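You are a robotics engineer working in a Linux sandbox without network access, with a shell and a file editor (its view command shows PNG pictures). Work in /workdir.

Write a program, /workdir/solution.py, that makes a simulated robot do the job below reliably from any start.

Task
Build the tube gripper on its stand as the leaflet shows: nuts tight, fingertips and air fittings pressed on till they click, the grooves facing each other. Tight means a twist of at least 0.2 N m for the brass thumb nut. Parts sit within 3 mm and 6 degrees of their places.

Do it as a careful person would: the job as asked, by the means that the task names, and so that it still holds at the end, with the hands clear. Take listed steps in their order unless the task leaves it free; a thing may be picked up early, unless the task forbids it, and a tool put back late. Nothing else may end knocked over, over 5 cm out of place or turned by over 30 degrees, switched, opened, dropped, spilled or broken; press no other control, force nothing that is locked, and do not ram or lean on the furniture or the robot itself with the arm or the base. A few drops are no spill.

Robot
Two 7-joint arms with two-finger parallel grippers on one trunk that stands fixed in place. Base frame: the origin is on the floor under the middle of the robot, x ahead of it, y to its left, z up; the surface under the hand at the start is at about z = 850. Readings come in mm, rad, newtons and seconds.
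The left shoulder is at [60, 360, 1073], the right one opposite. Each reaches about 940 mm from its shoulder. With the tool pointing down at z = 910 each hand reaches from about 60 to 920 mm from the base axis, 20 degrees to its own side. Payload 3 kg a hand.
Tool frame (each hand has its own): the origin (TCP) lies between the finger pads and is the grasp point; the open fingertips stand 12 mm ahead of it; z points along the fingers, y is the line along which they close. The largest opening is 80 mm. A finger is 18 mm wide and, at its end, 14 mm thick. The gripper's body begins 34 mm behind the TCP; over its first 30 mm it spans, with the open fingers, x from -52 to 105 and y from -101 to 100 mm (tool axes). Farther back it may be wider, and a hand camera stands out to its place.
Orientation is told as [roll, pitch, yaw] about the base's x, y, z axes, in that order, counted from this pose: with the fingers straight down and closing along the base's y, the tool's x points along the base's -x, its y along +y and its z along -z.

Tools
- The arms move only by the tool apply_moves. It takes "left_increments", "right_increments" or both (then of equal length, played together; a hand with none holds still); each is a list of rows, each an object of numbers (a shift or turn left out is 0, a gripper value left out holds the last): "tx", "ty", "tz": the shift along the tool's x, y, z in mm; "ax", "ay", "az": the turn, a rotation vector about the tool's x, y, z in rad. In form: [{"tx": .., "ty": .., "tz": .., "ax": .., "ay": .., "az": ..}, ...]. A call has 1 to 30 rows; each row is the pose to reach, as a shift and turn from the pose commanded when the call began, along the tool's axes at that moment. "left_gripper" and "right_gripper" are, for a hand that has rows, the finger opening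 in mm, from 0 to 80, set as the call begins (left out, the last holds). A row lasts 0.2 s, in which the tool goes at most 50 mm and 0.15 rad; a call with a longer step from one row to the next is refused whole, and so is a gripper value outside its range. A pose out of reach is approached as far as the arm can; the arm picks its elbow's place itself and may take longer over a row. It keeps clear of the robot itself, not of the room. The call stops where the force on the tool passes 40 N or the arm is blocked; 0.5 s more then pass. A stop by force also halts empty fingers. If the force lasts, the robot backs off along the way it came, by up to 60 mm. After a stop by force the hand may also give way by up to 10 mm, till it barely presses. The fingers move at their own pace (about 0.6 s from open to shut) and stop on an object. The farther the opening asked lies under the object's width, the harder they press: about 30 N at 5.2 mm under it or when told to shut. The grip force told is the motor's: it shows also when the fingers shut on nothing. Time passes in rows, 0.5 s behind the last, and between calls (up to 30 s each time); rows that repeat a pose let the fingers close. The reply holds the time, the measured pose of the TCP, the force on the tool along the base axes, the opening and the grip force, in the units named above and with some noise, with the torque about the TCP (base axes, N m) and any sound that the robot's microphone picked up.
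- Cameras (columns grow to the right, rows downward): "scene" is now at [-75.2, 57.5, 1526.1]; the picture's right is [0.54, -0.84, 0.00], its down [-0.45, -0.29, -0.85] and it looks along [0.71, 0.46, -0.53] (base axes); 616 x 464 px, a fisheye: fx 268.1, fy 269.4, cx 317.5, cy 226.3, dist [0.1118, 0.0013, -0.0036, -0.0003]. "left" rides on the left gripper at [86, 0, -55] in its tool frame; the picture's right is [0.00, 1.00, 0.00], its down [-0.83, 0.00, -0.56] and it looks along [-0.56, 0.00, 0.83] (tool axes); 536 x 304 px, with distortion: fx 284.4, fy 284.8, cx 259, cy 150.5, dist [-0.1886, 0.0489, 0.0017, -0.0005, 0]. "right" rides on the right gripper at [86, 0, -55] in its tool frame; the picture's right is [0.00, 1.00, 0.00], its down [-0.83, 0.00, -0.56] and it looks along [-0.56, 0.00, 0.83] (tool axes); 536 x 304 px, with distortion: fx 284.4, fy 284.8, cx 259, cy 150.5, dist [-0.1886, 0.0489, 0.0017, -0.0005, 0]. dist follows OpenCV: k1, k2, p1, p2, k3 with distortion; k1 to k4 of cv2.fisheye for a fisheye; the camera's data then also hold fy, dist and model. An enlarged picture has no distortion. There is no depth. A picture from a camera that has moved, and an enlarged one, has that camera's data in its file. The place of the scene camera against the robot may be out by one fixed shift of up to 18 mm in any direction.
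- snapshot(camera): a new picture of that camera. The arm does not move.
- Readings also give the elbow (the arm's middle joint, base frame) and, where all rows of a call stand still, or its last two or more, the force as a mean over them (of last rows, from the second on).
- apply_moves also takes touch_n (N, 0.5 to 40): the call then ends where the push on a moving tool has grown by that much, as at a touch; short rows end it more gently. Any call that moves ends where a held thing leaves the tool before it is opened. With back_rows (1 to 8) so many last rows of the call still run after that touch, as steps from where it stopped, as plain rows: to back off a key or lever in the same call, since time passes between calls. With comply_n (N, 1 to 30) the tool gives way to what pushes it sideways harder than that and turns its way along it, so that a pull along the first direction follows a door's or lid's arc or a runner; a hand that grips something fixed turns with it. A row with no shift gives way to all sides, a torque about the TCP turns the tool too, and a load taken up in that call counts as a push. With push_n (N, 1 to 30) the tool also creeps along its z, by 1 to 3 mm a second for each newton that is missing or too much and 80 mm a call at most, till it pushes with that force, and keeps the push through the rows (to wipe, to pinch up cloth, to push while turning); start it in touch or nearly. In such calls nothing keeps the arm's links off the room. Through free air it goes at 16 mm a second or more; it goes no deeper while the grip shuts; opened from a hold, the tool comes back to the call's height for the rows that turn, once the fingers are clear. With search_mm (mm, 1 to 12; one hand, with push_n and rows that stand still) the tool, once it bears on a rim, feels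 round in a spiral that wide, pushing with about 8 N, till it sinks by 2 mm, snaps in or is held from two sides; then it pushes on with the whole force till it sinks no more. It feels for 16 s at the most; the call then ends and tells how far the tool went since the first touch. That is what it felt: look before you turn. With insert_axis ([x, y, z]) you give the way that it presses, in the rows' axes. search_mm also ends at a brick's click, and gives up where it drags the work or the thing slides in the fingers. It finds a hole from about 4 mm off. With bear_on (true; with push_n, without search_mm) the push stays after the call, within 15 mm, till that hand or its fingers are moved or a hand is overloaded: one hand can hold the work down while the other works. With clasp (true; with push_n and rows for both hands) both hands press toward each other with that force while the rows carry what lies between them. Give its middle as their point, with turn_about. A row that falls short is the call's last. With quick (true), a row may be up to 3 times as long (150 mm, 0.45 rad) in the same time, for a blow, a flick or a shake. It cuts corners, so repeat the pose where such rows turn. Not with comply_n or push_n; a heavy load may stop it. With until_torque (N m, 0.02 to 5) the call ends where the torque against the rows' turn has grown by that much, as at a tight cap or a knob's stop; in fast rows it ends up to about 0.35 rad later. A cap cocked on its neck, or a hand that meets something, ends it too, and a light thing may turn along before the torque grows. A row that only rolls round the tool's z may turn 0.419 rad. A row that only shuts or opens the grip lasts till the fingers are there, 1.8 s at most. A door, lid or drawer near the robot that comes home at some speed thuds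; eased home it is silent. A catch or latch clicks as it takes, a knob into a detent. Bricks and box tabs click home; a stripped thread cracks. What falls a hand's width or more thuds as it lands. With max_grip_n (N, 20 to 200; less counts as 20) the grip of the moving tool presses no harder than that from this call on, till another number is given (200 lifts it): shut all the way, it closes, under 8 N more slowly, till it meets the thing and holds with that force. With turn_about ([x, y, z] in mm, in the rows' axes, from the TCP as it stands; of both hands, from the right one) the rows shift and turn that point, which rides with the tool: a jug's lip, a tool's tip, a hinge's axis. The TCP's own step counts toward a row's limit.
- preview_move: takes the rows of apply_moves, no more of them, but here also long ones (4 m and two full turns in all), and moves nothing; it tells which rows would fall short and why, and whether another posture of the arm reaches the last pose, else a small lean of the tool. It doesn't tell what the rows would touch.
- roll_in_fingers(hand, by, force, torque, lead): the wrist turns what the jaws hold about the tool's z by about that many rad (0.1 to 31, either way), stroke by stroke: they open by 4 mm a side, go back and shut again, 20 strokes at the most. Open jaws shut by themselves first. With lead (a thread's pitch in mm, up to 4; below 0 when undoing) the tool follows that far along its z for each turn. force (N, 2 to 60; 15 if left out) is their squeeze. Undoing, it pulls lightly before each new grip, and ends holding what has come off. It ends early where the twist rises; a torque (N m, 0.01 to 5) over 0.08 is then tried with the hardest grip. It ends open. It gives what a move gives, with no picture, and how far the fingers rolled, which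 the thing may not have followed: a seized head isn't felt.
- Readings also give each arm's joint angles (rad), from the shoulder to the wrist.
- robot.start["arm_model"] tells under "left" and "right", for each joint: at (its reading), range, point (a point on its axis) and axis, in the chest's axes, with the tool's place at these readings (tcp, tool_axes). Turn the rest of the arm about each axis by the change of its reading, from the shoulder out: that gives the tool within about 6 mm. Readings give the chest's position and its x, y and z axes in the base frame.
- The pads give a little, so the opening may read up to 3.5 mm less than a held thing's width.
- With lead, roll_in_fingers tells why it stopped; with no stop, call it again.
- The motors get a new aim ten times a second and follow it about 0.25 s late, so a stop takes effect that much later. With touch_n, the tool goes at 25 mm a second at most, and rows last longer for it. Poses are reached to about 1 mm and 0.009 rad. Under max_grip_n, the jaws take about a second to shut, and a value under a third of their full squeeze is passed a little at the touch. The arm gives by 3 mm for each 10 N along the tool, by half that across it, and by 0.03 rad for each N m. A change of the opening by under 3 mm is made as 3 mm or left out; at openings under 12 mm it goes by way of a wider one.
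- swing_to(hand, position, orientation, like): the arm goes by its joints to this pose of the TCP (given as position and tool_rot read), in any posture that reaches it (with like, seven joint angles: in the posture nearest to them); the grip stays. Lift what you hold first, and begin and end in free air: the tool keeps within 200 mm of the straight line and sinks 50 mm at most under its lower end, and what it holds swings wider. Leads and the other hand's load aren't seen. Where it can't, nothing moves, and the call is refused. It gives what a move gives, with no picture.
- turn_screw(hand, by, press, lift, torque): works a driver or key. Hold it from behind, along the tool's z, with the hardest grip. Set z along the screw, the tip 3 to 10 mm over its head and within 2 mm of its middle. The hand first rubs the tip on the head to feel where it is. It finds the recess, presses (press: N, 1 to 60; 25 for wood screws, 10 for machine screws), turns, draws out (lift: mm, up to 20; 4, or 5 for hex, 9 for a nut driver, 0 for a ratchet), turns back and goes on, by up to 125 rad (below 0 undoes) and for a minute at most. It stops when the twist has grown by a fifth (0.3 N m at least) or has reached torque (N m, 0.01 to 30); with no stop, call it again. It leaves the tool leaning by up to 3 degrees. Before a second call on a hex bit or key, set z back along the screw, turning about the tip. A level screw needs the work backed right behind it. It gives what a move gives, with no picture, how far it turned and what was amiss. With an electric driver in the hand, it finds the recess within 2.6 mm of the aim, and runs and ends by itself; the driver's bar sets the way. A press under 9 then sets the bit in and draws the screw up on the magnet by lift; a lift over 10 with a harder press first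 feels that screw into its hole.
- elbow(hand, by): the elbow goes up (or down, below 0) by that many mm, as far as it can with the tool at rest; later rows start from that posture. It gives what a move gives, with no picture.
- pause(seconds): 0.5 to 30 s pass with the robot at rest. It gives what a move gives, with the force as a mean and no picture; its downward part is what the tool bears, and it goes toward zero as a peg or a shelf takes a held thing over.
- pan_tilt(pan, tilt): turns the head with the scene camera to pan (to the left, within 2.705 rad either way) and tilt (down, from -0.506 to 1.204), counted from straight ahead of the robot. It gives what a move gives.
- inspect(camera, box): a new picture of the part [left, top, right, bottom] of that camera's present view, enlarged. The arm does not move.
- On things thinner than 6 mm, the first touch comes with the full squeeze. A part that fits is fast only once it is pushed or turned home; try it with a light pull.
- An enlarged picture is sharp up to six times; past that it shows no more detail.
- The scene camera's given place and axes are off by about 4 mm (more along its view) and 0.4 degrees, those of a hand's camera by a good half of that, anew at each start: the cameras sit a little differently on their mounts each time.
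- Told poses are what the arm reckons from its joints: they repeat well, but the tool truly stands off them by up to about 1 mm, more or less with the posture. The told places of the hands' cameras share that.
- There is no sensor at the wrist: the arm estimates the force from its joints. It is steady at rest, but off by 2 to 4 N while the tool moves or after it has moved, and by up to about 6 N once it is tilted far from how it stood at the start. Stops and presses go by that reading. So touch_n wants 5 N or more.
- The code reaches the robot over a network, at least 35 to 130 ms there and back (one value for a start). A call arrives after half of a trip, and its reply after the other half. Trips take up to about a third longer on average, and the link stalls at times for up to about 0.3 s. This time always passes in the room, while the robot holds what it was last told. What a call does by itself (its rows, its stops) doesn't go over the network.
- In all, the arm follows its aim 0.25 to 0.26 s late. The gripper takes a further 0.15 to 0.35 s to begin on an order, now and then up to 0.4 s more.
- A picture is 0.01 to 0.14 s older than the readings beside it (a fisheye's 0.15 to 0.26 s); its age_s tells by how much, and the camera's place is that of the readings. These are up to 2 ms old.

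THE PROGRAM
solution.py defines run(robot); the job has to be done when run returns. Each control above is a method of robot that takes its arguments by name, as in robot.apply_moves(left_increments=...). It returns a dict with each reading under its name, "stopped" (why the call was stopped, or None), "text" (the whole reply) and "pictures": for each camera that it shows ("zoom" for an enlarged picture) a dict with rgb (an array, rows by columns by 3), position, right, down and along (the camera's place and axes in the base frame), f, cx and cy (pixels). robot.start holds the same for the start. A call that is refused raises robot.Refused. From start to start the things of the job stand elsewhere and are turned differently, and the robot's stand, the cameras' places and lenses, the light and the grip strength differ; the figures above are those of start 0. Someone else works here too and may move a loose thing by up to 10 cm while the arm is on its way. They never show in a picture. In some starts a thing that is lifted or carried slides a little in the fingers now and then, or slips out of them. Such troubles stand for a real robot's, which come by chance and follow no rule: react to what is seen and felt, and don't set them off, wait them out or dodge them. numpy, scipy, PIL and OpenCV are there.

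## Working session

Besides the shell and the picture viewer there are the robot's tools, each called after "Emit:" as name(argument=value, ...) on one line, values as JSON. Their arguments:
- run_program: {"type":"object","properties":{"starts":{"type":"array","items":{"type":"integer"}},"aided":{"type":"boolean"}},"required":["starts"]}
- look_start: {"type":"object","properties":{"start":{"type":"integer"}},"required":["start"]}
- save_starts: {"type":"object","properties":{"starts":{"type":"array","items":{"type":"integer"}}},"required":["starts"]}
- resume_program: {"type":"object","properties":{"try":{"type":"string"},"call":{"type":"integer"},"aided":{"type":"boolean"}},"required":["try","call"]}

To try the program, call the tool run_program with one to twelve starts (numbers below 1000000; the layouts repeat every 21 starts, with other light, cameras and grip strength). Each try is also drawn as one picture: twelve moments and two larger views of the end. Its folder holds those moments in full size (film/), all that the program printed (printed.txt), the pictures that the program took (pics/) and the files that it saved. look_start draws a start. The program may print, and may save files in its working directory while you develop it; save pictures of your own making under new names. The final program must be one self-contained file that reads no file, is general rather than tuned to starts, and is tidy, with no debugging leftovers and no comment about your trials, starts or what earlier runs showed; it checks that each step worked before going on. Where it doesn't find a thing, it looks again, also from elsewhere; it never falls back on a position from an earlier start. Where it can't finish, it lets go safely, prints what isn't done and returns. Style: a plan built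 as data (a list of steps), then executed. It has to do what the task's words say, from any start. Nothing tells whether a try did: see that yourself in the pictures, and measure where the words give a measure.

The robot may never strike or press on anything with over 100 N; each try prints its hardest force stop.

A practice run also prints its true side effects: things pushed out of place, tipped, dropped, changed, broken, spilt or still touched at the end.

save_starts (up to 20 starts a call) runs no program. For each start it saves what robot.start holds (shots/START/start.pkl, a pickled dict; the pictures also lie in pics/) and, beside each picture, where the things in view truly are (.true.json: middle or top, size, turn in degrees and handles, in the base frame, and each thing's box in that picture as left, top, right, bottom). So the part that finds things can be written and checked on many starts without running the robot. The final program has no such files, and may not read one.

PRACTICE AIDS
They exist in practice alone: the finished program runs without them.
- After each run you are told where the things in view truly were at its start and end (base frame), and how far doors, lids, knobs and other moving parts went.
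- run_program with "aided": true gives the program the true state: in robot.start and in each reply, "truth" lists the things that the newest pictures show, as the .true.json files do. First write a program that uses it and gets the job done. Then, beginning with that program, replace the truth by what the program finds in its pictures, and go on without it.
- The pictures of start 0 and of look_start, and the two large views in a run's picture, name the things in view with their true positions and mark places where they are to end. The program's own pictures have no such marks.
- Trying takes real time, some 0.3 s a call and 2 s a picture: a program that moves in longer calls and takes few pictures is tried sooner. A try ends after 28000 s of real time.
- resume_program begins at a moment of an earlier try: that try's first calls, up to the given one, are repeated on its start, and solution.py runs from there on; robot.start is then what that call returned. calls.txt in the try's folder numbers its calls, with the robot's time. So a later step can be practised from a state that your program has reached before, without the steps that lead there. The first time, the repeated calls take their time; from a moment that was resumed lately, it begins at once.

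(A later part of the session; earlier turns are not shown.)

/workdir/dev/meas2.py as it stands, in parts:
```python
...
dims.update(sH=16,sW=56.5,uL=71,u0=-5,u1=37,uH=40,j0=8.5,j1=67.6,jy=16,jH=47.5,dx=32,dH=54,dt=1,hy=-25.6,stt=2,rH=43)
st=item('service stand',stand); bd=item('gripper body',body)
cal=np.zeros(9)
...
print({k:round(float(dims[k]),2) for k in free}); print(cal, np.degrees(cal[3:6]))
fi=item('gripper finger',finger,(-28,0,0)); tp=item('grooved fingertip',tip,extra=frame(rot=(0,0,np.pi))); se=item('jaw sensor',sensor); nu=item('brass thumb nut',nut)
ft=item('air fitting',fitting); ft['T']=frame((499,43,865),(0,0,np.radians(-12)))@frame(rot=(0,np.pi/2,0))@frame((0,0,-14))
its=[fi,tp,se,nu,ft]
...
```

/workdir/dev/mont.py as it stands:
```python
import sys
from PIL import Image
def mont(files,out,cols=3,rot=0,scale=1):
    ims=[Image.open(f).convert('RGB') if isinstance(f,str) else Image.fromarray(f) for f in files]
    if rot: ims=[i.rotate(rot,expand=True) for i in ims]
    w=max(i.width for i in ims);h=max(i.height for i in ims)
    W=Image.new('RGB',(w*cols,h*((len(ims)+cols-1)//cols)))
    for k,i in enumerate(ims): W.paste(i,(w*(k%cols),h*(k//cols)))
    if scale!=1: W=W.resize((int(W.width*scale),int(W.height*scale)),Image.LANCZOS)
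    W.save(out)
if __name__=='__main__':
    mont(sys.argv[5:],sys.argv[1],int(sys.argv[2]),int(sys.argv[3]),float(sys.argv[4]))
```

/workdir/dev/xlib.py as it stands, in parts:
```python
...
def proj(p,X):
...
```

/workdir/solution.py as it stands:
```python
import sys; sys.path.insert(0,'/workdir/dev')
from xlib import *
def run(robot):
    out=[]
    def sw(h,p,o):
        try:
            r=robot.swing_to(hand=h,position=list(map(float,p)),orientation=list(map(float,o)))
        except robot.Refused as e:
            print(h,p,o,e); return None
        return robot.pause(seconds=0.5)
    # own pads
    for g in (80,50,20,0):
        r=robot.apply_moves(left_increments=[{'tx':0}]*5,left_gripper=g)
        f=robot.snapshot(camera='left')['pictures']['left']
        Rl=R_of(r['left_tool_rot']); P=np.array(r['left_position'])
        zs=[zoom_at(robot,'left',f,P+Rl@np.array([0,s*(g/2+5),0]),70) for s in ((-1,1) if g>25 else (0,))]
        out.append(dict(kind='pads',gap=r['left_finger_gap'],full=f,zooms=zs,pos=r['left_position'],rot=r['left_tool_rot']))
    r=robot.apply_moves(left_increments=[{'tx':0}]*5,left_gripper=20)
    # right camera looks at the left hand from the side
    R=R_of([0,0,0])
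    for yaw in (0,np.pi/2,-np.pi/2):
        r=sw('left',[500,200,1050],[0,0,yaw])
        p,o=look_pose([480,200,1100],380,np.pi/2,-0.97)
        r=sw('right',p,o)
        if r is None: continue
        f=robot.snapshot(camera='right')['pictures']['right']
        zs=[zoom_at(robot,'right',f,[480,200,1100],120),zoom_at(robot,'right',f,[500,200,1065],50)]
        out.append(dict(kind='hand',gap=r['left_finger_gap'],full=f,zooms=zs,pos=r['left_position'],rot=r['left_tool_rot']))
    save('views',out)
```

View /tmp/a.png

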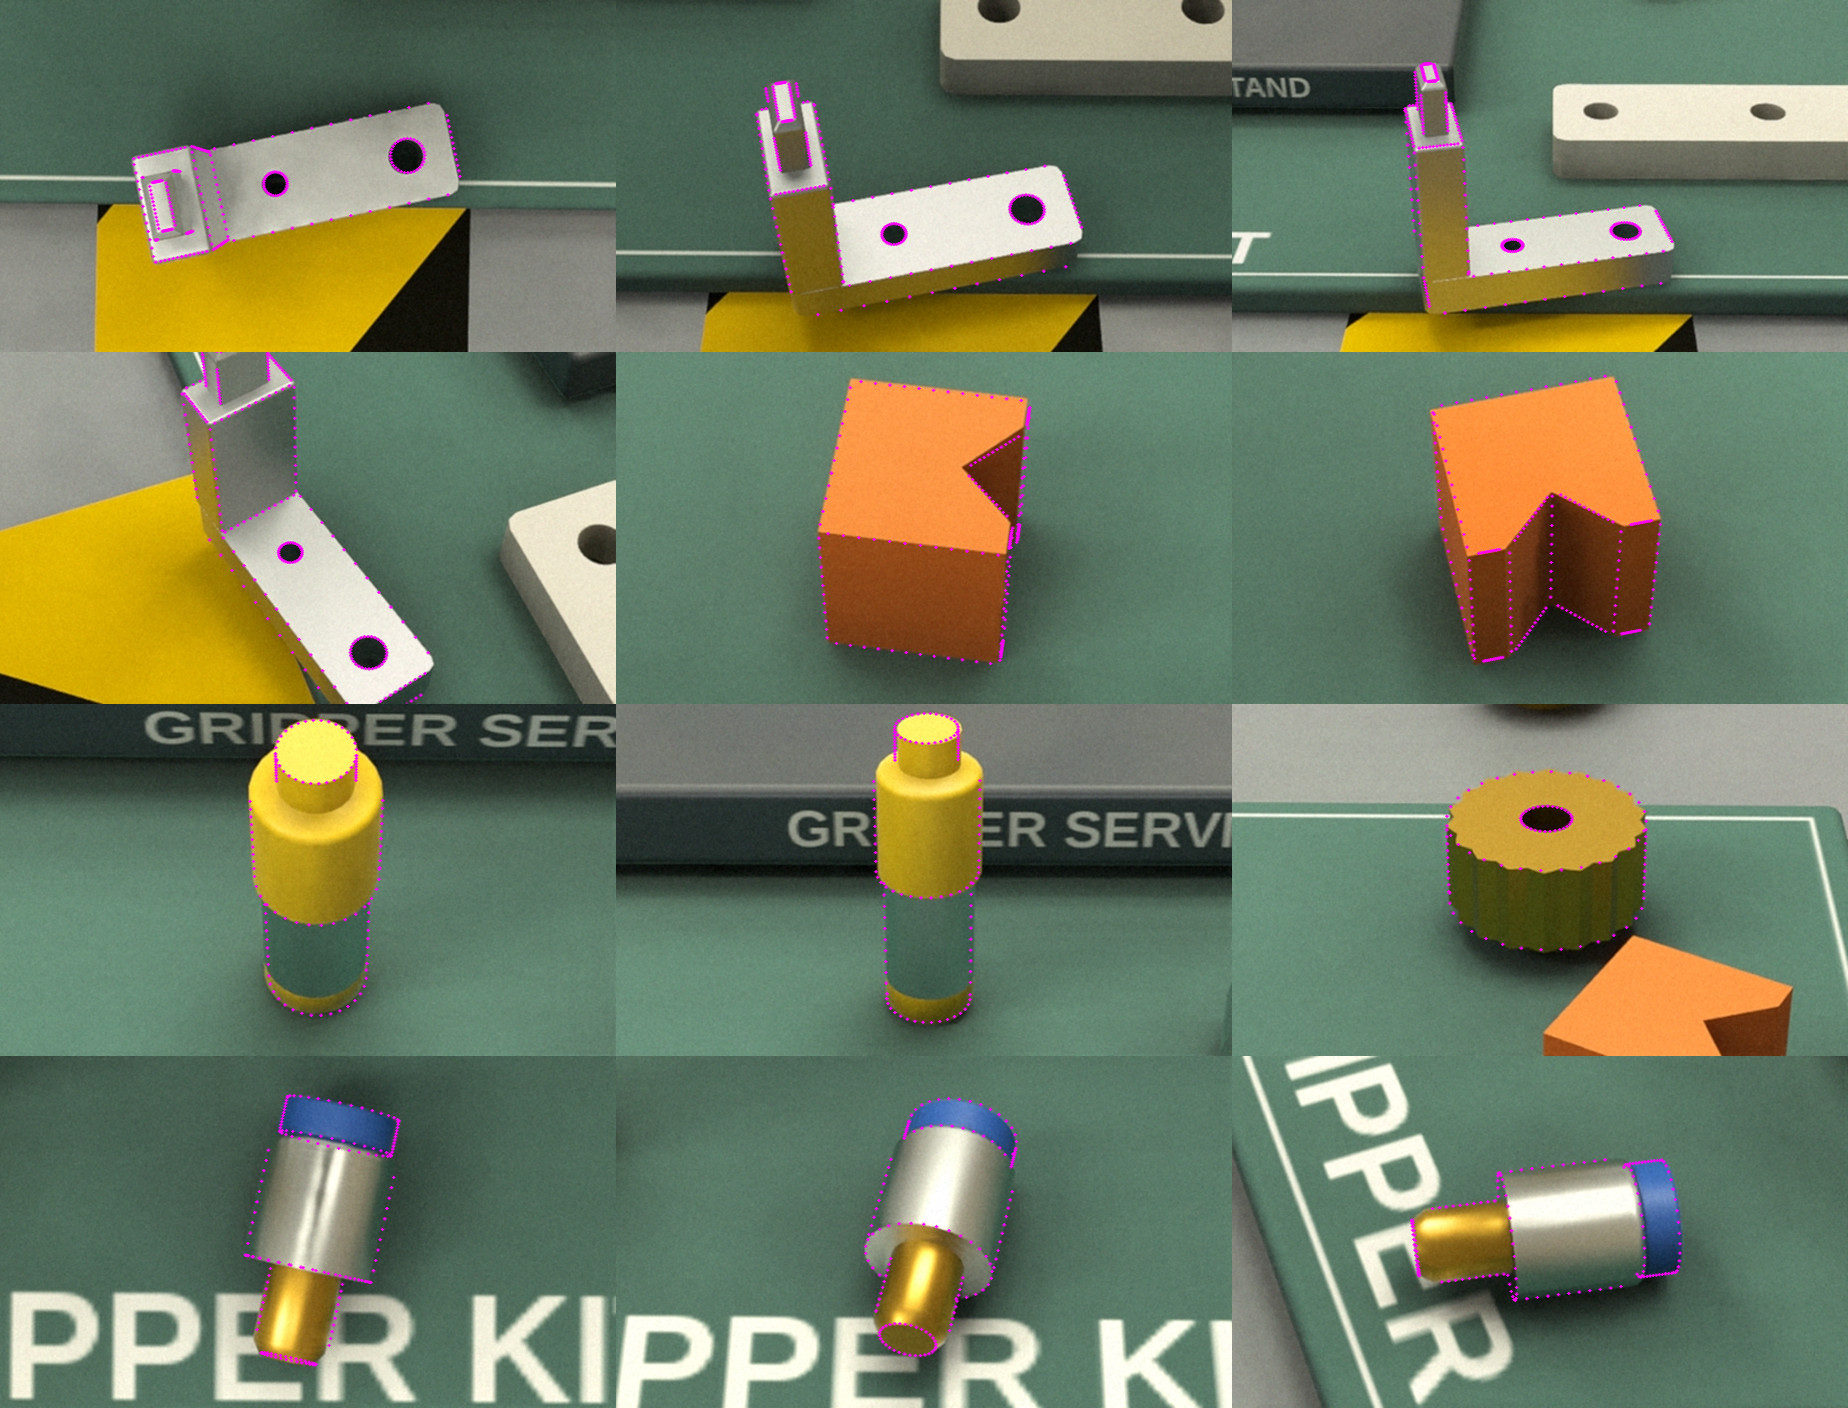

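```bash
cd /workdir; cat > src/10_geometry.py <<'EOF'
# ---------------------------------------------------------------- poses (4 x 4 matrices, mm)

DOWN = np.diag([-1.0, 1.0, -1.0])
X_AXIS, Y_AXIS, Z_AXIS = np.eye(3)


def frame(shift=(0, 0, 0), turn=(0, 0, 0)):
    """The pose with this shift and rotation vector; stacks of either give a stack of poses."""
    shift, turn = np.broadcast_arrays(np.asarray(shift, float), np.asarray(turn, float))
    pose = np.zeros(shift.shape[:-1] + (4, 4))
    pose[..., :3, :3] = Rotation.from_rotvec(turn.reshape(-1, 3).copy()).as_matrix().reshape(shift.shape[:-1] + (3, 3))
    pose[..., :3, 3] = shift
    pose[..., 3, 3] = 1
    return pose


def spin(axis, angle):
    return frame(turn=np.multiply.outer(angle, axis))


def from_axes(x, y, z, origin=(0, 0, 0)):
    u, _, vt = np.linalg.svd(np.column_stack([x, y, z]))
    pose = frame(origin)
    pose[:3, :3] = u @ vt
    return pose


def from_reading(position, angles):
    return from_axes(*(Rotation.from_euler("xyz", angles).as_matrix() @ DOWN).T, position)


def to_angles(pose):
    return Rotation.from_matrix(pose[:3, :3] @ DOWN).as_euler("xyz")


def put(pose, points):
    """Points (n x 3, or one) carried by a pose or by each of a stack of poses."""
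    points = np.asarray(points, float)
    origin = pose[..., None, :3, 3] if points.ndim > 1 else pose[..., :3, 3]
    return points @ np.swapaxes(pose[..., :3, :3], -1, -2) + origin


def turn_of(pose):
    turns = Rotation.from_matrix(pose[..., :3, :3].reshape(-1, 3, 3)).as_rotvec()
    return turns.reshape(pose.shape[:-2] + (3,))


def moved(pose, shift):
    """The pose shifted along the base axes."""
    return frame(shift) @ pose


def unit(vectors):
    vectors = np.asarray(vectors, float)
    return vectors / np.maximum(norm(vectors, axis=-1, keepdims=True), 1e-9)


def between(a, b, share):
    """The pose (or poses) that share of the way from a to b."""
    step = inv(a) @ b
    return a @ frame(np.multiply.outer(share, step[:3, 3]), np.multiply.outer(share, turn_of(step)))


def heading(vector):
    return np.arctan2(vector[1], vector[0])


def tipped_to(pose, own_axis, direction):
    """The pose turned about its origin, by the shortest way, till own_axis lies along direction."""
    axis = pose[:3, :3] @ own_axis
    cross = np.cross(axis, direction)
    result = spin(unit(cross), np.arctan2(norm(cross), axis @ direction)) @ pose
    result[:3, 3] = pose[:3, 3]
    return result
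EOF
cat > src/50_chain.py <<'EOF'
# ---------------------------------------------------------------- arm kinematics

class Chain:
    """One arm's joints, from the model that the robot tells at the start."""

    REST = np.array([0.0, 0.1, 0.0, 2.0, 0.0, 1.1, 0.0])
    PULL = np.array([0.3, 0.0, 1.0, 0.0, 0.15, 0.0, 0.0])
    BENT_ELBOW = 0.75

    def __init__(self, model, chest):
        self.at = np.array(model["at"])
        self.low, self.high = np.array(model["range"]).T
        self.low[3] = self.BENT_ELBOW
        self.points = put(chest, model["point"])
        self.axes = unit(model["axis"]) @ chest[:3, :3].T
        self.tool = chest @ from_axes(*model["tool_axes"], model["tcp"])
        self.shoulder = self.points[0]
        self.crosses = np.cross(np.eye(3), self.axes[:, None])

    def forward(self, angles):
        """Tool poses, joint points and joint axes for a stack of joint angles."""
        carry = np.tile(np.eye(4), (len(angles), 1, 1))
        points, axes = [], []
        for joint, cross in enumerate(self.crosses):
            points.append(put(carry, self.points[joint]))
            axes.append(carry[:, :3, :3] @ self.axes[joint])
            change = (angles[:, joint] - self.at[joint])[:, None, None]
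            step = np.tile(np.eye(4), (len(angles), 1, 1))
            step[:, :3, :3] += np.sin(change) * cross + (1 - np.cos(change)) * (cross @ cross)
            step[:, :3, 3] = self.points[joint] - step[:, :3, :3] @ self.points[joint]
            carry = carry @ step
        return carry @ self.tool, np.stack(points, 1), np.stack(axes, 1)

    def solve(self, targets):
        """Elbow-up joint angles for a stack of tool poses, and their room to the joint limits (< 0: out of reach)."""
        angles = np.tile(self.REST, (len(targets), 1))
        away = targets[:, :3, 3] - self.shoulder
        angles[:, 0] = np.arctan2(away[:, 1], away[:, 0]) * self.axes[0, 2]
        for _ in range(24):
            tools, points, axes = self.forward(angles)
            twist = np.swapaxes(tools[:, :3, :3], 1, 2) @ targets[:, :3, :3]
            twist = np.arctan2(twist[:, 1, 0] - twist[:, 0, 1], twist[:, 0, 0] + twist[:, 1, 1])
            angles[:, 6] += twist * np.sign((axes[:, 6] * tools[:, :3, 2]).sum(1))
            error = np.hstack([(targets - tools)[:, :3, 3] / 300, np.cross(tools[:, :3, 2], targets[:, :3, 2])])
            jacobian = np.concatenate([np.cross(axes, tools[:, None, :3, 3] - points) / 300, axes], 2)
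            pull = 0.4 * self.PULL * (self.REST - angles)
            gram = np.swapaxes(jacobian, 1, 2) @ jacobian + 1e-3 * np.eye(6)
            rest = error - (pull[:, None] @ jacobian)[:, 0]
            step = pull + (jacobian @ np.linalg.solve(gram, rest[..., None]))[..., 0]
            angles += step / np.maximum(1, np.abs(step).max(1, keepdims=True) / 0.4)
            angles[:, :6] = np.clip(angles[:, :6], self.low[:6], self.high[:6])
        middle = (self.low[6] + self.high[6]) / 2
        angles[:, 6] = (angles[:, 6] - middle + np.pi) % (2 * np.pi) - np.pi + middle
        room = np.minimum(angles - self.low, self.high - angles).min(1)
        return angles, np.where(norm(error, axis=1) < 0.02, room, -1.0)
EOF
cat > dev/head.py <<'EOF'
import numpy as np, cv2, pickle, time, sys
from numpy.linalg import inv, norm
from scipy.spatial.transform import Rotation
from scipy.spatial import ConvexHull
np.set_printoptions(precision=3,suppress=True,linewidth=200)
def load(*names):
    for n in names: exec(compile(open('/workdir/src/'+n).read(),n,'exec'),globals())
EOF
cd dev; cat > t1.py <<'EOF'
import head; head.load('10_geometry.py','50_chain.py')
from head import *
d=pickle.load(open('/workdir/shots/4/start.pkl','rb'))
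ch=Chain(d['arm_model']['left'],from_axes(*d['chest axes'],d['chest position']))
V=pickle.load(open('/workdir/runs/005_start4/views.pkl','rb'))
T=np.array([from_reading(v['pos'],v['rot']) for v in V]); q=np.array([v['q'] for v in V])
F=ch.forward(q)[0]; print(np.abs((F-T)[:,:3,3]).max(0))
t=time.time(); a,room=ch.solve(T); print(time.time()-t)
F=ch.forward(a)[0]
for i in range(0,len(V),2): print(a[i],round(room[i],2),q[i],(F-T)[i,:3,3],turn_of(inv(F[i])@T[i]))
EOF
python3 t1.py
```

```text
[0.992 1.423 1.072]
0.009220600128173828
[0.368 0.877 0.074 0.872 0.19  1.93  0.446] 0.12 [0.339 0.88  0.133 0.871 0.152 1.927 0.463] [ 0.001  0.006 -0.   ] [-0.  0. -0.]
[ 0.496 -0.099  0.161  2.471 -0.49   0.498  1.061] 0.57 [ 0.3   -0.105  0.358  2.473 -0.452  0.489  1.033] [0.007 0.011 0.005] [-0. -0.  0.]
[ 0.468  0.312  0.125  1.819 -0.043  1.013  1.806] 0.27 [ 1.227  0.4   -0.724  1.81   0.304  1.045  1.585] [ 0.004  0.007 -0.   ] [ 0. -0. -0.]
[ 0.211  0.115  0.07   2.104  0.369  0.872 -1.522] 0.93 [ 0.407  0.115 -0.131  2.103  0.398  0.88  -1.541] [0.002 0.004 0.002] [-0. -0. -0.]
[ 0.165  0.077  0.049  2.092 -0.005  0.975  0.214] 0.95 [ 0.258  0.077 -0.047  2.091  0.002  0.977  0.209] [0.001 0.003 0.   ] [-0. -0. -0.]
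[ 0.106  0.132  0.031  2.018 -0.006  0.994 -1.059] 1.02 [-0.099  0.136  0.244  2.018 -0.04   0.993 -1.035] [0.    0.002 0.   ] [-0.  0. -0.]
[ 0.192  0.299  0.051  1.787 -0.02   1.057 -3.728] -0.08 [ 1.285  0.768 -1.328  1.738  0.778  1.283  2.073] [ 0.001  0.003 -0.   ] [ 0. -0. -0.]
[0.341 0.49  0.095 1.607 0.189 1.589 0.384] 0.86 [ 2.604 -1.325 -1.576  1.546 -0.812  1.874  1.086] [0.002 0.006 0.   ] [-0. -0. -0.]
[ 0.489 -0.254  0.176  2.681 -0.484  0.44   1.08 ] 0.36 [ 0.932 -0.253 -0.281  2.66  -0.684  0.499  1.22 ] [0.008 0.013 0.006] [-0. -0.  0.]
[ 0.444  0.077  0.132  2.222 -0.011  0.842  1.783] 0.29 [-1.171 -0.908  1.553  2.143  0.984  1.241  1.121] [0.005 0.008 0.   ] [ 0. -0.  0.]
[ 0.261 -0.091  0.071  2.414  0.428  0.763 -1.542] 0.62 [ 0.12  -0.093  0.211  2.414  0.447  0.766 -1.555] [0.003 0.005 0.003] [-0. -0.  0.]
[ 0.645  0.196  0.185  2.046 -0.045  0.903  0.855] 0.99 [ 0.948  0.195 -0.129  2.046  0.031  0.902  0.801] [0.008 0.009 0.   ] [-0. -0. -0.]
[ 0.614  0.181  0.177  2.065 -0.039  0.896 -0.384] 0.97 [ 0.471  0.188  0.326  2.063 -0.077  0.899 -0.36 ] [0.007 0.009 0.   ] [-0.  0. -0.]
[ 0.637  0.291  0.174  1.911 -0.059  0.943 -3.144] 0.5 [-0.115  0.508  1.028  1.887 -0.504  1.033 -2.857] [ 0.007  0.009 -0.   ] [ 0. -0. -0.]
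[ 0.792  0.722  0.11   1.336 -0.489  0.877  1.142] 0.59 [ 1.468  0.929 -0.874  1.34   0.461  0.867  0.674] [0.008 0.01  0.001] [-0. -0. -0.]
[0.399 0.513 0.112 1.611 0.22  1.542 0.446] 0.86 [ 0.803  0.545 -0.38   1.597  0.419  1.6    0.307] [0.003 0.007 0.   ] [-0. -0. -0.]
[ 0.571 -0.17   0.194  2.623 -0.574  0.459  1.259] 0.41 [ 0.243 -0.195  0.532  2.634 -0.447  0.426  1.168] [0.01  0.013 0.008] [-0. -0.  0.]
[ 0.512  0.126  0.151  2.199 -0.024  0.816  1.878] 0.2 [-1.131 -1.005  1.571  2.11   1.073  1.292  1.169] [0.006 0.008 0.   ] [ 0. -0. -0.]
[ 0.342 -0.067  0.096  2.432  0.446  0.696 -1.466] 0.6 [-0.665 -0.14   1.096  2.419  0.606  0.749 -1.576] [0.005 0.006 0.004] [-0. -0. -0.]
[ 0.674  0.382  0.14   1.88  -0.557  0.672  1.205] 0.87 [ 1.419  0.463 -0.665  1.906 -0.03   0.59   0.871] [0.008 0.009 0.003] [-0. -0. -0.]
[ 0.63   0.768  0.114  1.184 -0.085  1.194  1.942] 0.13 [ 1.012  0.822 -0.483  1.173  0.37   1.229  1.74 ] [ 0.004  0.009 -0.   ] [ 0. -0. -0.]
[ 0.424  0.468  0.134  1.695  0.27   0.844 -1.198] 0.94 [ 0.881  0.503 -0.405  1.672  0.579  0.923 -1.37 ] [0.004 0.005 0.001] [-0. -0. -0.]
```

```bash
cd /workdir; cat > dev/collect.py <<'EOF'
import sys; sys.path.insert(0,'/workdir/dev')
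import head; head.load('10_geometry.py','50_chain.py')
from head import *
from xlib import proj
MOUNT=from_axes([0,1,0],[-.8268,0,-.5625],[-.5625,0,.8268],[85.7,0,-55.2])
KINDS=('gripper body','gripper finger','jaw sensor','grooved fingertip','brass thumb nut','air fitting')
def run(robot):
    t0=time.time(); S=robot.start; st={'r':S}
    ch={h:Chain(S['arm_model'][h],from_axes(*S['chest axes'],S['chest position'])) for h in ('left','right')}
    truth={}
    def note(r):
        for t in r.get('truth',[]): truth[t['name'],tuple(t['centre'])]=t
        return r
    note(S)
    def cur(h): return from_reading(st['r'][h+'_position'],st['r'][h+'_tool_rot'])
    def line(h,T,**k):
        d=inv(cur(h))@T; w=turn_of(d); n=int(max(norm(d[:3,3])/40,norm(w)/.13))+1
        rows=[dict(zip(('tx','ty','tz','ax','ay','az'),map(float,np.r_[d[:3,3],w]*i/n))) for i in range(1,n+1)]
        st['r']=note(robot.apply_moves(**{h+'_increments':rows+rows[-1:]},**k))
        e=inv(T)@cur(h); errs.append(np.r_[e[:3,3],turn_of(e)*1000])
    def swing(h,T):
        q,room=ch[h].solve(T[None])
        robot.swing_to(hand=h,position=T[:3,3].tolist(),orientation=to_angles(T).tolist(),like=q[0].tolist())
        st['r']=note(robot.pause(seconds=0.5))
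    def look(X,d,yaw,pitch):
        T=from_reading([0,0,0],[0,pitch,yaw]); C=T@MOUNT
        return moved(T,np.array(X)-C[:3,2]*d-C[:3,3])
    def shot(h,cx,cy,zoom):
        w,hh=268/zoom,152/zoom; cx=np.clip(cx,w,536-w); cy=np.clip(cy,hh,304-hh)
        p=note(robot.inspect(camera=h,box=[int(cx-w),int(cy-hh),int(cx+w),int(cy+hh)]))['pictures']['zoom']
        p['tool']=cur(h); p['gap']=st['r'][h+'_finger_gap']; p['hand']=h; return p
    def shot_at(h,X,zoom):
        C=cur(h)@MOUNT; p=dict(S['pictures'][h],position=C[:3,3],right=C[:3,0],down=C[:3,1],along=C[:3,2])
        return shot(h,*proj(p,X),zoom)
    def trio(T,b): 
        C=T@MOUNT; return [moved(T,C[:3,0]*b),T,moved(T,C[:3,1]*b*.7)]
    errs=[]; out=dict(pads={},stand={},survey=[],parts=[])
    park={'left':from_reading([420,470,1200],[0,0,0]),'right':from_reading([420,-470,1200],[0,0,0])}
    for h in park: swing(h,park[h])
    stand=[t for t in truth.values() if t['name']=='service stand'][0]; sx,sy,_=stand['centre']
    r=robot.pan_tilt(pan=float(np.arctan2(sy,sx+60)),tilt=0.75)
    out['scene']=[note(robot.snapshot(camera='scene'))['pictures']['scene']]
    for h in park:
        out['pads'][h]=[]
        for g in (0,40,80):
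            st['r']=robot.apply_moves(**{h+'_increments':[{'tx':0}]*3,h+'_gripper':g})
            for s in ((0,) if g==0 else (-1,1)): out['pads'][h].append(shot_at(h,put(cur(h),[0,s*(g/2+5),2]),3.6))
        for dy in ((330,110) if h=='left' else (-330,-110)):
            T=look([sx+10,sy+dy,850],430,0,0.15); col=[]
            for i,P in enumerate(trio(T,50)):
                (swing if i==0 else line)(h,P)
                col.append([shot(h,259,95,1.6),shot(h,259,200,1.6)])
            out['survey']+=[[c[k] for c in col] for k in (0,1)]
        out['stand'][h]=[]
        for yaw,pitch,d in ((0,-.3,250),(0,0.3,230),(-1.3,0,230),(1.2,0,230),(-1.3,0,190)):
            if h=='right': yaw=-yaw+.5
            T=look([sx,sy,875],d,yaw,pitch)
            if ch[h].solve(T[None])[1][0]<0.03: continue
            swing(h,T); out['stand'][h].append(shot_at(h,[sx,sy,875],1.9*d/230))
        for t in list(truth.values()):
            if t['name'] not in KINDS: continue
            c=np.array(t['centre'])
            if (c[1]>20)!=(h=='left'): continue
            az=heading(c-ch[h].shoulder)
            for pitch in (0.2,0,-.2,-.4):
                Ts=trio(look(c,270 if t['name']=='gripper body' else 250,az*.5,pitch),45)
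                if ch[h].solve(np.array(Ts))[1].min()>0.03: break
            else: print('unreachable',t); continue
            wide=[];near=[]
            for i,P in enumerate(Ts):
                (swing if i==0 else line)(h,P)
                wide.append(shot(h,259,140,1.3)); near.append(shot_at(h,c,{'gripper body':1.8,'gripper finger':3.2}.get(t['name'],4.2)))
            out['parts'].append(dict(t=t,wide=wide,near=near))
        swing(h,park[h])
    out['truth']=list(truth.values())
    pickle.dump(out,open('data.pkl','wb'))
    print(np.abs(errs).mean(0),np.abs(errs).max(0),time.time()-t0)
EOF
cp dev/collect.py solution.py
```

```text
(no output)
```

Emit:
run_program(starts=[7,9,13,18], aided=true)

```text
start 7: the program ran to its end; ended at 157 s after 200 calls; force stops 0; side effects: none; picture: runs/007_start7/film.png
truly, at the start (base frame, mm): service stand middle [718.0, 60.0, 873.0], turned -90.0 degrees; gripper body middle [793.0, 365.0, 891.0], turned -79.0 degrees; gripper finger middle [552.0, 175.0, 859.0], turned 86.0 degrees; jaw sensor middle [689.0, -184.0, 879.0], turned -14.0 degrees; gripper finger middle [582.0, 334.0, 886.0], turned 29.0 degrees; jaw sensor middle [643.0, -313.0, 871.0], turned -155.0 degrees; grooved fingertip middle [823.0, -177.0, 869.0], turned 25.0 degrees; brass thumb nut middle [817.0, 90.0, 866.0], turned 1.0 degrees; air fitting middle [632.0, 147.0, 865.0], turned -20.0 degrees; grooved fingertip middle [799.0, -93.0, 869.0], turned 85.0 degrees; brass thumb nut middle [832.0, -25.0, 866.0], turned -50.0 degrees; air fitting middle [705.0, -236.0, 865.0], turned 45.0 degrees; gripper kit board middle [710.0, 60.0, 860.0], turned -90.0 degrees; blank tube middle [621.0, 526.0, 905.0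], turned -90.0 degrees
truly, at the end (base frame, mm): service stand middle [718.0, 60.0, 873.0], turned -90.0 degrees; gripper body middle [793.0, 365.0, 891.0], turned -79.0 degrees; gripper finger middle [552.0, 175.0, 859.0], turned 86.0 degrees; jaw sensor middle [689.0, -184.0, 879.0], turned -14.0 degrees; gripper finger middle [582.0, 334.0, 886.0], turned 29.0 degrees; jaw sensor middle [643.0, -313.0, 871.0], turned -155.0 degrees; grooved fingertip middle [823.0, -177.0, 869.0], turned 25.0 degrees; brass thumb nut middle [817.0, 90.0, 866.0], turned 1.0 degrees; air fitting middle [632.0, 147.0, 865.0], turned -20.0 degrees; grooved fingertip middle [799.0, -93.0, 869.0], turned 85.0 degrees; brass thumb nut middle [832.0, -25.0, 866.0], turned -50.0 degrees; air fitting middle [705.0, -236.0, 865.0], turned 45.0 degrees; blank tube middle [621.0, 526.0, 905.0], turned -90.0 degrees; sample tube middle [621.0, 578.0, 905.0], turned -90.0 degrees; glass test tube middle [647.0, 577.0, 905.0], turned -90.0 degrees; cream tube rack middle [635.0, 590.0, 881.0], turned -90.0 degrees
[0.376 0.425 0.441 2.091 1.934 2.149] [0.916 1.234 1.018 7.002 6.998 8.605] 161.5915880203247

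start 9: the program ran to its end; ended at 140 s after 194 calls; force stops 0; side effects: none; picture: runs/007_start9/film.png
truly, at the start (base frame, mm): service stand middle [663.0, 188.0, 873.0], turned -88.0 degrees; gripper body middle [692.0, 486.0, 891.0], turned -10.0 degrees; gripper finger middle [568.0, 551.0, 877.0], turned 145.0 degrees; jaw sensor middle [637.0, -36.0, 879.0], turned -111.0 degrees; gripper finger middle [539.0, 468.0, 885.0], turned 141.0 degrees; jaw sensor middle [614.0, -104.0, 879.0], turned -145.0 degrees; grooved fingertip middle [811.0, 45.0, 860.0], turned -28.0 degrees; brass thumb nut middle [780.0, -50.0, 866.0], turned -52.0 degrees; air fitting middle [527.0, -113.0, 857.0], turned 158.0 degrees; grooved fingertip middle [811.0, 94.0, 859.0], turned -178.0 degrees; brass thumb nut middle [654.0, 40.0, 866.0], turned 72.0 degrees; air fitting middle [554.0, 251.0, 865.0], turned -33.0 degrees; gripper kit board middle [655.0, 188.0, 860.0], turned -88.0 degrees
truly, at the end (base frame, mm): service stand middle [663.0, 188.0, 873.0], turned -88.0 degrees; gripper body middle [692.0, 486.0, 891.0], turned -10.0 degrees; gripper finger middle [568.0, 551.0, 877.0], turned 145.0 degrees; jaw sensor middle [637.0, -36.0, 879.0], turned -111.0 degrees; gripper finger middle [539.0, 468.0, 885.0], turned 141.0 degrees; jaw sensor middle [614.0, -104.0, 879.0], turned -145.0 degrees; grooved fingertip middle [811.0, 45.0, 860.0], turned -28.0 degrees; brass thumb nut middle [780.0, -50.0, 866.0], turned -52.0 degrees; air fitting middle [527.0, -113.0, 857.0], turned 158.0 degrees; grooved fingertip middle [811.0, 94.0, 859.0], turned -178.0 degrees; brass thumb nut middle [654.0, 40.0, 866.0], turned 72.0 degrees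; air fitting middle [554.0, 251.0, 865.0], turned -33.0 degrees; blank tube middle [571.0, 676.0, 905.0], turned -90.0 degrees; sample tube middle [571.0, 728.0, 905.0], turned -90.0 degrees; glass test tube middle [597.0, 727.0, 905.0], turned -90.0 degrees
[0.277 0.355 0.355 2.608 2.034 2.114] [0.847 0.826 0.944 9.416 6.005 6.915] 152.415540933609

start 13: the program ran to its end; ended at 156 s after 203 calls; force stops 0; side effects: none; picture: runs/007_start13/film.png
truly, at the start (base frame, mm): service stand middle [674.0, 75.0, 873.0], turned -91.0 degrees; gripper body middle [748.0, 347.0, 891.0], turned 118.0 degrees; gripper finger middle [551.0, 220.0, 885.0], turned 147.0 degrees; jaw sensor middle [637.0, -199.0, 879.0], turned 139.0 degrees; gripper finger middle [629.0, 272.0, 885.0], turned 166.0 degrees; jaw sensor middle [516.0, -121.0, 871.0], turned -123.0 degrees; grooved fingertip middle [716.0, -142.0, 869.0], turned -32.0 degrees; brass thumb nut middle [789.0, 12.0, 866.0], turned -80.0 degrees; air fitting middle [513.0, 7.0, 857.0], turned 16.0 degrees; grooved fingertip middle [815.0, -77.0, 860.0], turned 62.0 degrees; brass thumb nut middle [807.0, 63.0, 863.0], turned 86.0 degrees; air fitting middle [549.0, -270.0, 857.0], turned -148.0 degrees; gripper kit board middle [666.0, 75.0, 860.0], turned -91.0 degrees; gripper leaflet middle [950.0, 117.0, 983.0], turned -91.0 degrees
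truly, at the end (base frame, mm): service stand middle [674.0, 75.0, 873.0], turned -91.0 degrees; gripper body middle [748.0, 347.0, 891.0], turned 118.0 degrees; gripper finger middle [551.0, 220.0, 885.0], turned 147.0 degrees; jaw sensor middle [637.0, -199.0, 879.0], turned 139.0 degrees; gripper finger middle [629.0, 272.0, 885.0], turned 166.0 degrees; jaw sensor middle [516.0, -121.0, 871.0], turned -123.0 degrees; grooved fingertip middle [716.0, -142.0, 869.0], turned -32.0 degrees; brass thumb nut middle [789.0, 12.0, 866.0], turned -80.0 degrees; air fitting middle [513.0, 7.0, 857.0], turned 16.0 degrees; grooved fingertip middle [815.0, -77.0, 860.0], turned 62.0 degrees; brass thumb nut middle [807.0, 63.0, 863.0], turned 86.0 degrees; air fitting middle [549.0, -270.0, 857.0], turned -148.0 degrees; sample tube middle [571.0, 578.0, 905.0], turned -90.0 degrees; cream tube rack middle [585.0, 590.0, 881.0], turned -90.0 degrees; lab beaker middle [730.0, 540.0, 897.0], turned -70.0 degrees
[0.314 0.451 0.401 3.288 2.568 2.592] [0.968 1.5   1.005 8.999 8.018 8.899] 164.52004981040955

start 18: the program ran to its end; ended at 135 s after 194 calls; force stops 0; side effects: none; picture: runs/007_start18/film.png
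truly, at the start (base frame, mm): service stand middle [652.0, 188.0, 873.0], turned -90.0 degrees; gripper body middle [707.0, 436.0, 891.0], turned -123.0 degrees; gripper finger middle [557.0, 463.0, 885.0], turned -5.0 degrees; jaw sensor middle [610.0, -88.0, 879.0], turned -114.0 degrees; gripper finger middle [541.0, 155.0, 885.0], turned 127.0 degrees; jaw sensor middle [565.0, 85.0, 879.0], turned 155.0 degrees; grooved fingertip middle [643.0, -6.0, 869.0], turned -92.0 degrees; brass thumb nut middle [742.0, 177.0, 866.0], turned -174.0 degrees; air fitting middle [508.0, 5.0, 857.0], turned 161.0 degrees; grooved fingertip middle [800.0, 216.0, 861.0], turned 69.0 degrees; brass thumb nut middle [777.0, -2.0, 861.0], turned -53.0 degrees; air fitting middle [553.0, 288.0, 865.0], turned 8.0 degrees; gripper kit board middle [644.0, 188.0, 860.0], turned -90.0 degrees; blank tube middle [571.0, 626.0, 905.0], turned -90.0 degrees; sample tube middle [571.0, 678.0, 905.0], turned -90.0 degrees
truly, at the end (base frame, mm): service stand middle [652.0, 188.0, 873.0], turned -90.0 degrees; gripper body middle [707.0, 436.0, 891.0], turned -123.0 degrees; gripper finger middle [557.0, 463.0, 885.0], turned -5.0 degrees; jaw sensor middle [610.0, -88.0, 879.0], turned -114.0 degrees; gripper finger middle [541.0, 155.0, 885.0], turned 127.0 degrees; jaw sensor middle [565.0, 85.0, 879.0], turned 155.0 degrees; grooved fingertip middle [643.0, -6.0, 869.0], turned -92.0 degrees; brass thumb nut middle [742.0, 177.0, 866.0], turned -174.0 degrees; air fitting middle [508.0, 5.0, 857.0], turned 161.0 degrees; grooved fingertip middle [800.0, 216.0, 861.0], turned 69.0 degrees; brass thumb nut middle [777.0, -2.0, 861.0], turned -53.0 degrees; air fitting middle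 [553.0, 288.0, 865.0], turned 8.0 degrees; blank tube middle [571.0, 626.0, 905.0], turned -90.0 degrees; sample tube middle [571.0, 678.0, 905.0], turned -90.0 degrees; glass test tube middle [597.0, 677.0, 905.0], turned -90.0 degrees; cream tube rack middle [585.0, 690.0, 881.0], turned -90.0 degrees
[0.356 0.449 0.383 2.671 2.037 3.315] [1.067 1.434 0.907 7.74  8.996 9.014] 147.35118508338928
```

```bash
cd /workdir; ls -la runs/*/data.pkl
```

```text
-rw-r--r-- 1 agent agent 54555573 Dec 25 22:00 runs/007_start13/data.pkl
-rw-r--r-- 1 agent agent 53077489 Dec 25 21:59 runs/007_start18/data.pkl
-rw-r--r-- 1 agent agent 54062507 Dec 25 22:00 runs/007_start7/data.pkl
-rw-r--r-- 1 agent agent 53077658 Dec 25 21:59 runs/007_start9/data.pkl
```

```bash
cd /workdir/dev; python3 -c "
import pickle
from mont import mont
D=pickle.load(open('../runs/007_start9/data.pkl','rb'))
s=D['survey']
mont([s[k][1]['rgb'] for k in (5,7,3,1,4,6,2,0)][::1],'/tmp/a.png',4,180,.85)
ims=[]
for n in (7,9,13,18):
    D=pickle.load(open(f'../runs/007_start{n}/data.pkl','rb'))
    print(n,{h:len(v) for h,v in D['stand'].items()},len(D['parts']))
    for p in D['parts']:
        if p['t']['tilt']>3 and p['t']['name']!='air fitting': ims+= [p['near'][1]['rgb']]; print(p['t']); last=p
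mont(ims+[last['wide'][1]['rgb']],'/tmp/b.png',4,180,.85)
"
```

```text
7 {'left': 4, 'right': 4} 11
{'name': 'gripper finger', 'centre': [552.0, 175.0, 859.0], 'size': [56.0, 18.0, 54.0], 'yaw': 86.0, 'tilt': 90, 'foot_top_z': [850.0, 868.0]}
{'name': 'gripper finger', 'centre': [582.0, 334.0, 886.0], 'size': [56.0, 18.0, 54.0], 'yaw': 29.0, 'tilt': 24, 'foot_top_z': [850.0, 922.0]}
9 {'left': 5, 'right': 1} 11
{'name': 'grooved fingertip', 'centre': [811.0, 45.0, 860.0], 'size': [19.0, 20.0, 22.0], 'yaw': -28.0, 'tilt': 90, 'foot_top_z': [850.0, 869.0]}
{'name': 'grooved fingertip', 'centre': [811.0, 94.0, 859.0], 'size': [19.0, 20.0, 22.0], 'yaw': -178.0, 'tilt': 90, 'foot_top_z': [850.0, 869.0]}
13 {'left': 5, 'right': 4} 11
{'name': 'brass thumb nut', 'centre': [807.0, 63.0, 863.0], 'size': [26.0, 26.0, 16.0], 'yaw': 86.0, 'tilt': 90, 'foot_top_z': [844.0, 881.0]}
{'name': 'grooved fingertip', 'centre': [815.0, -77.0, 860.0], 'size': [19.0, 20.0, 22.0], 'yaw': 62.0, 'tilt': 90, 'foot_top_z': [850.0, 870.0]}
18 {'left': 5, 'right': 1} 11
{'name': 'brass thumb nut', 'centre': [777.0, -2.0, 861.0], 'size': [26.0, 26.0, 16.0], 'yaw': -53.0, 'tilt': 41, 'foot_top_z': [843.0, 879.0]}
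```

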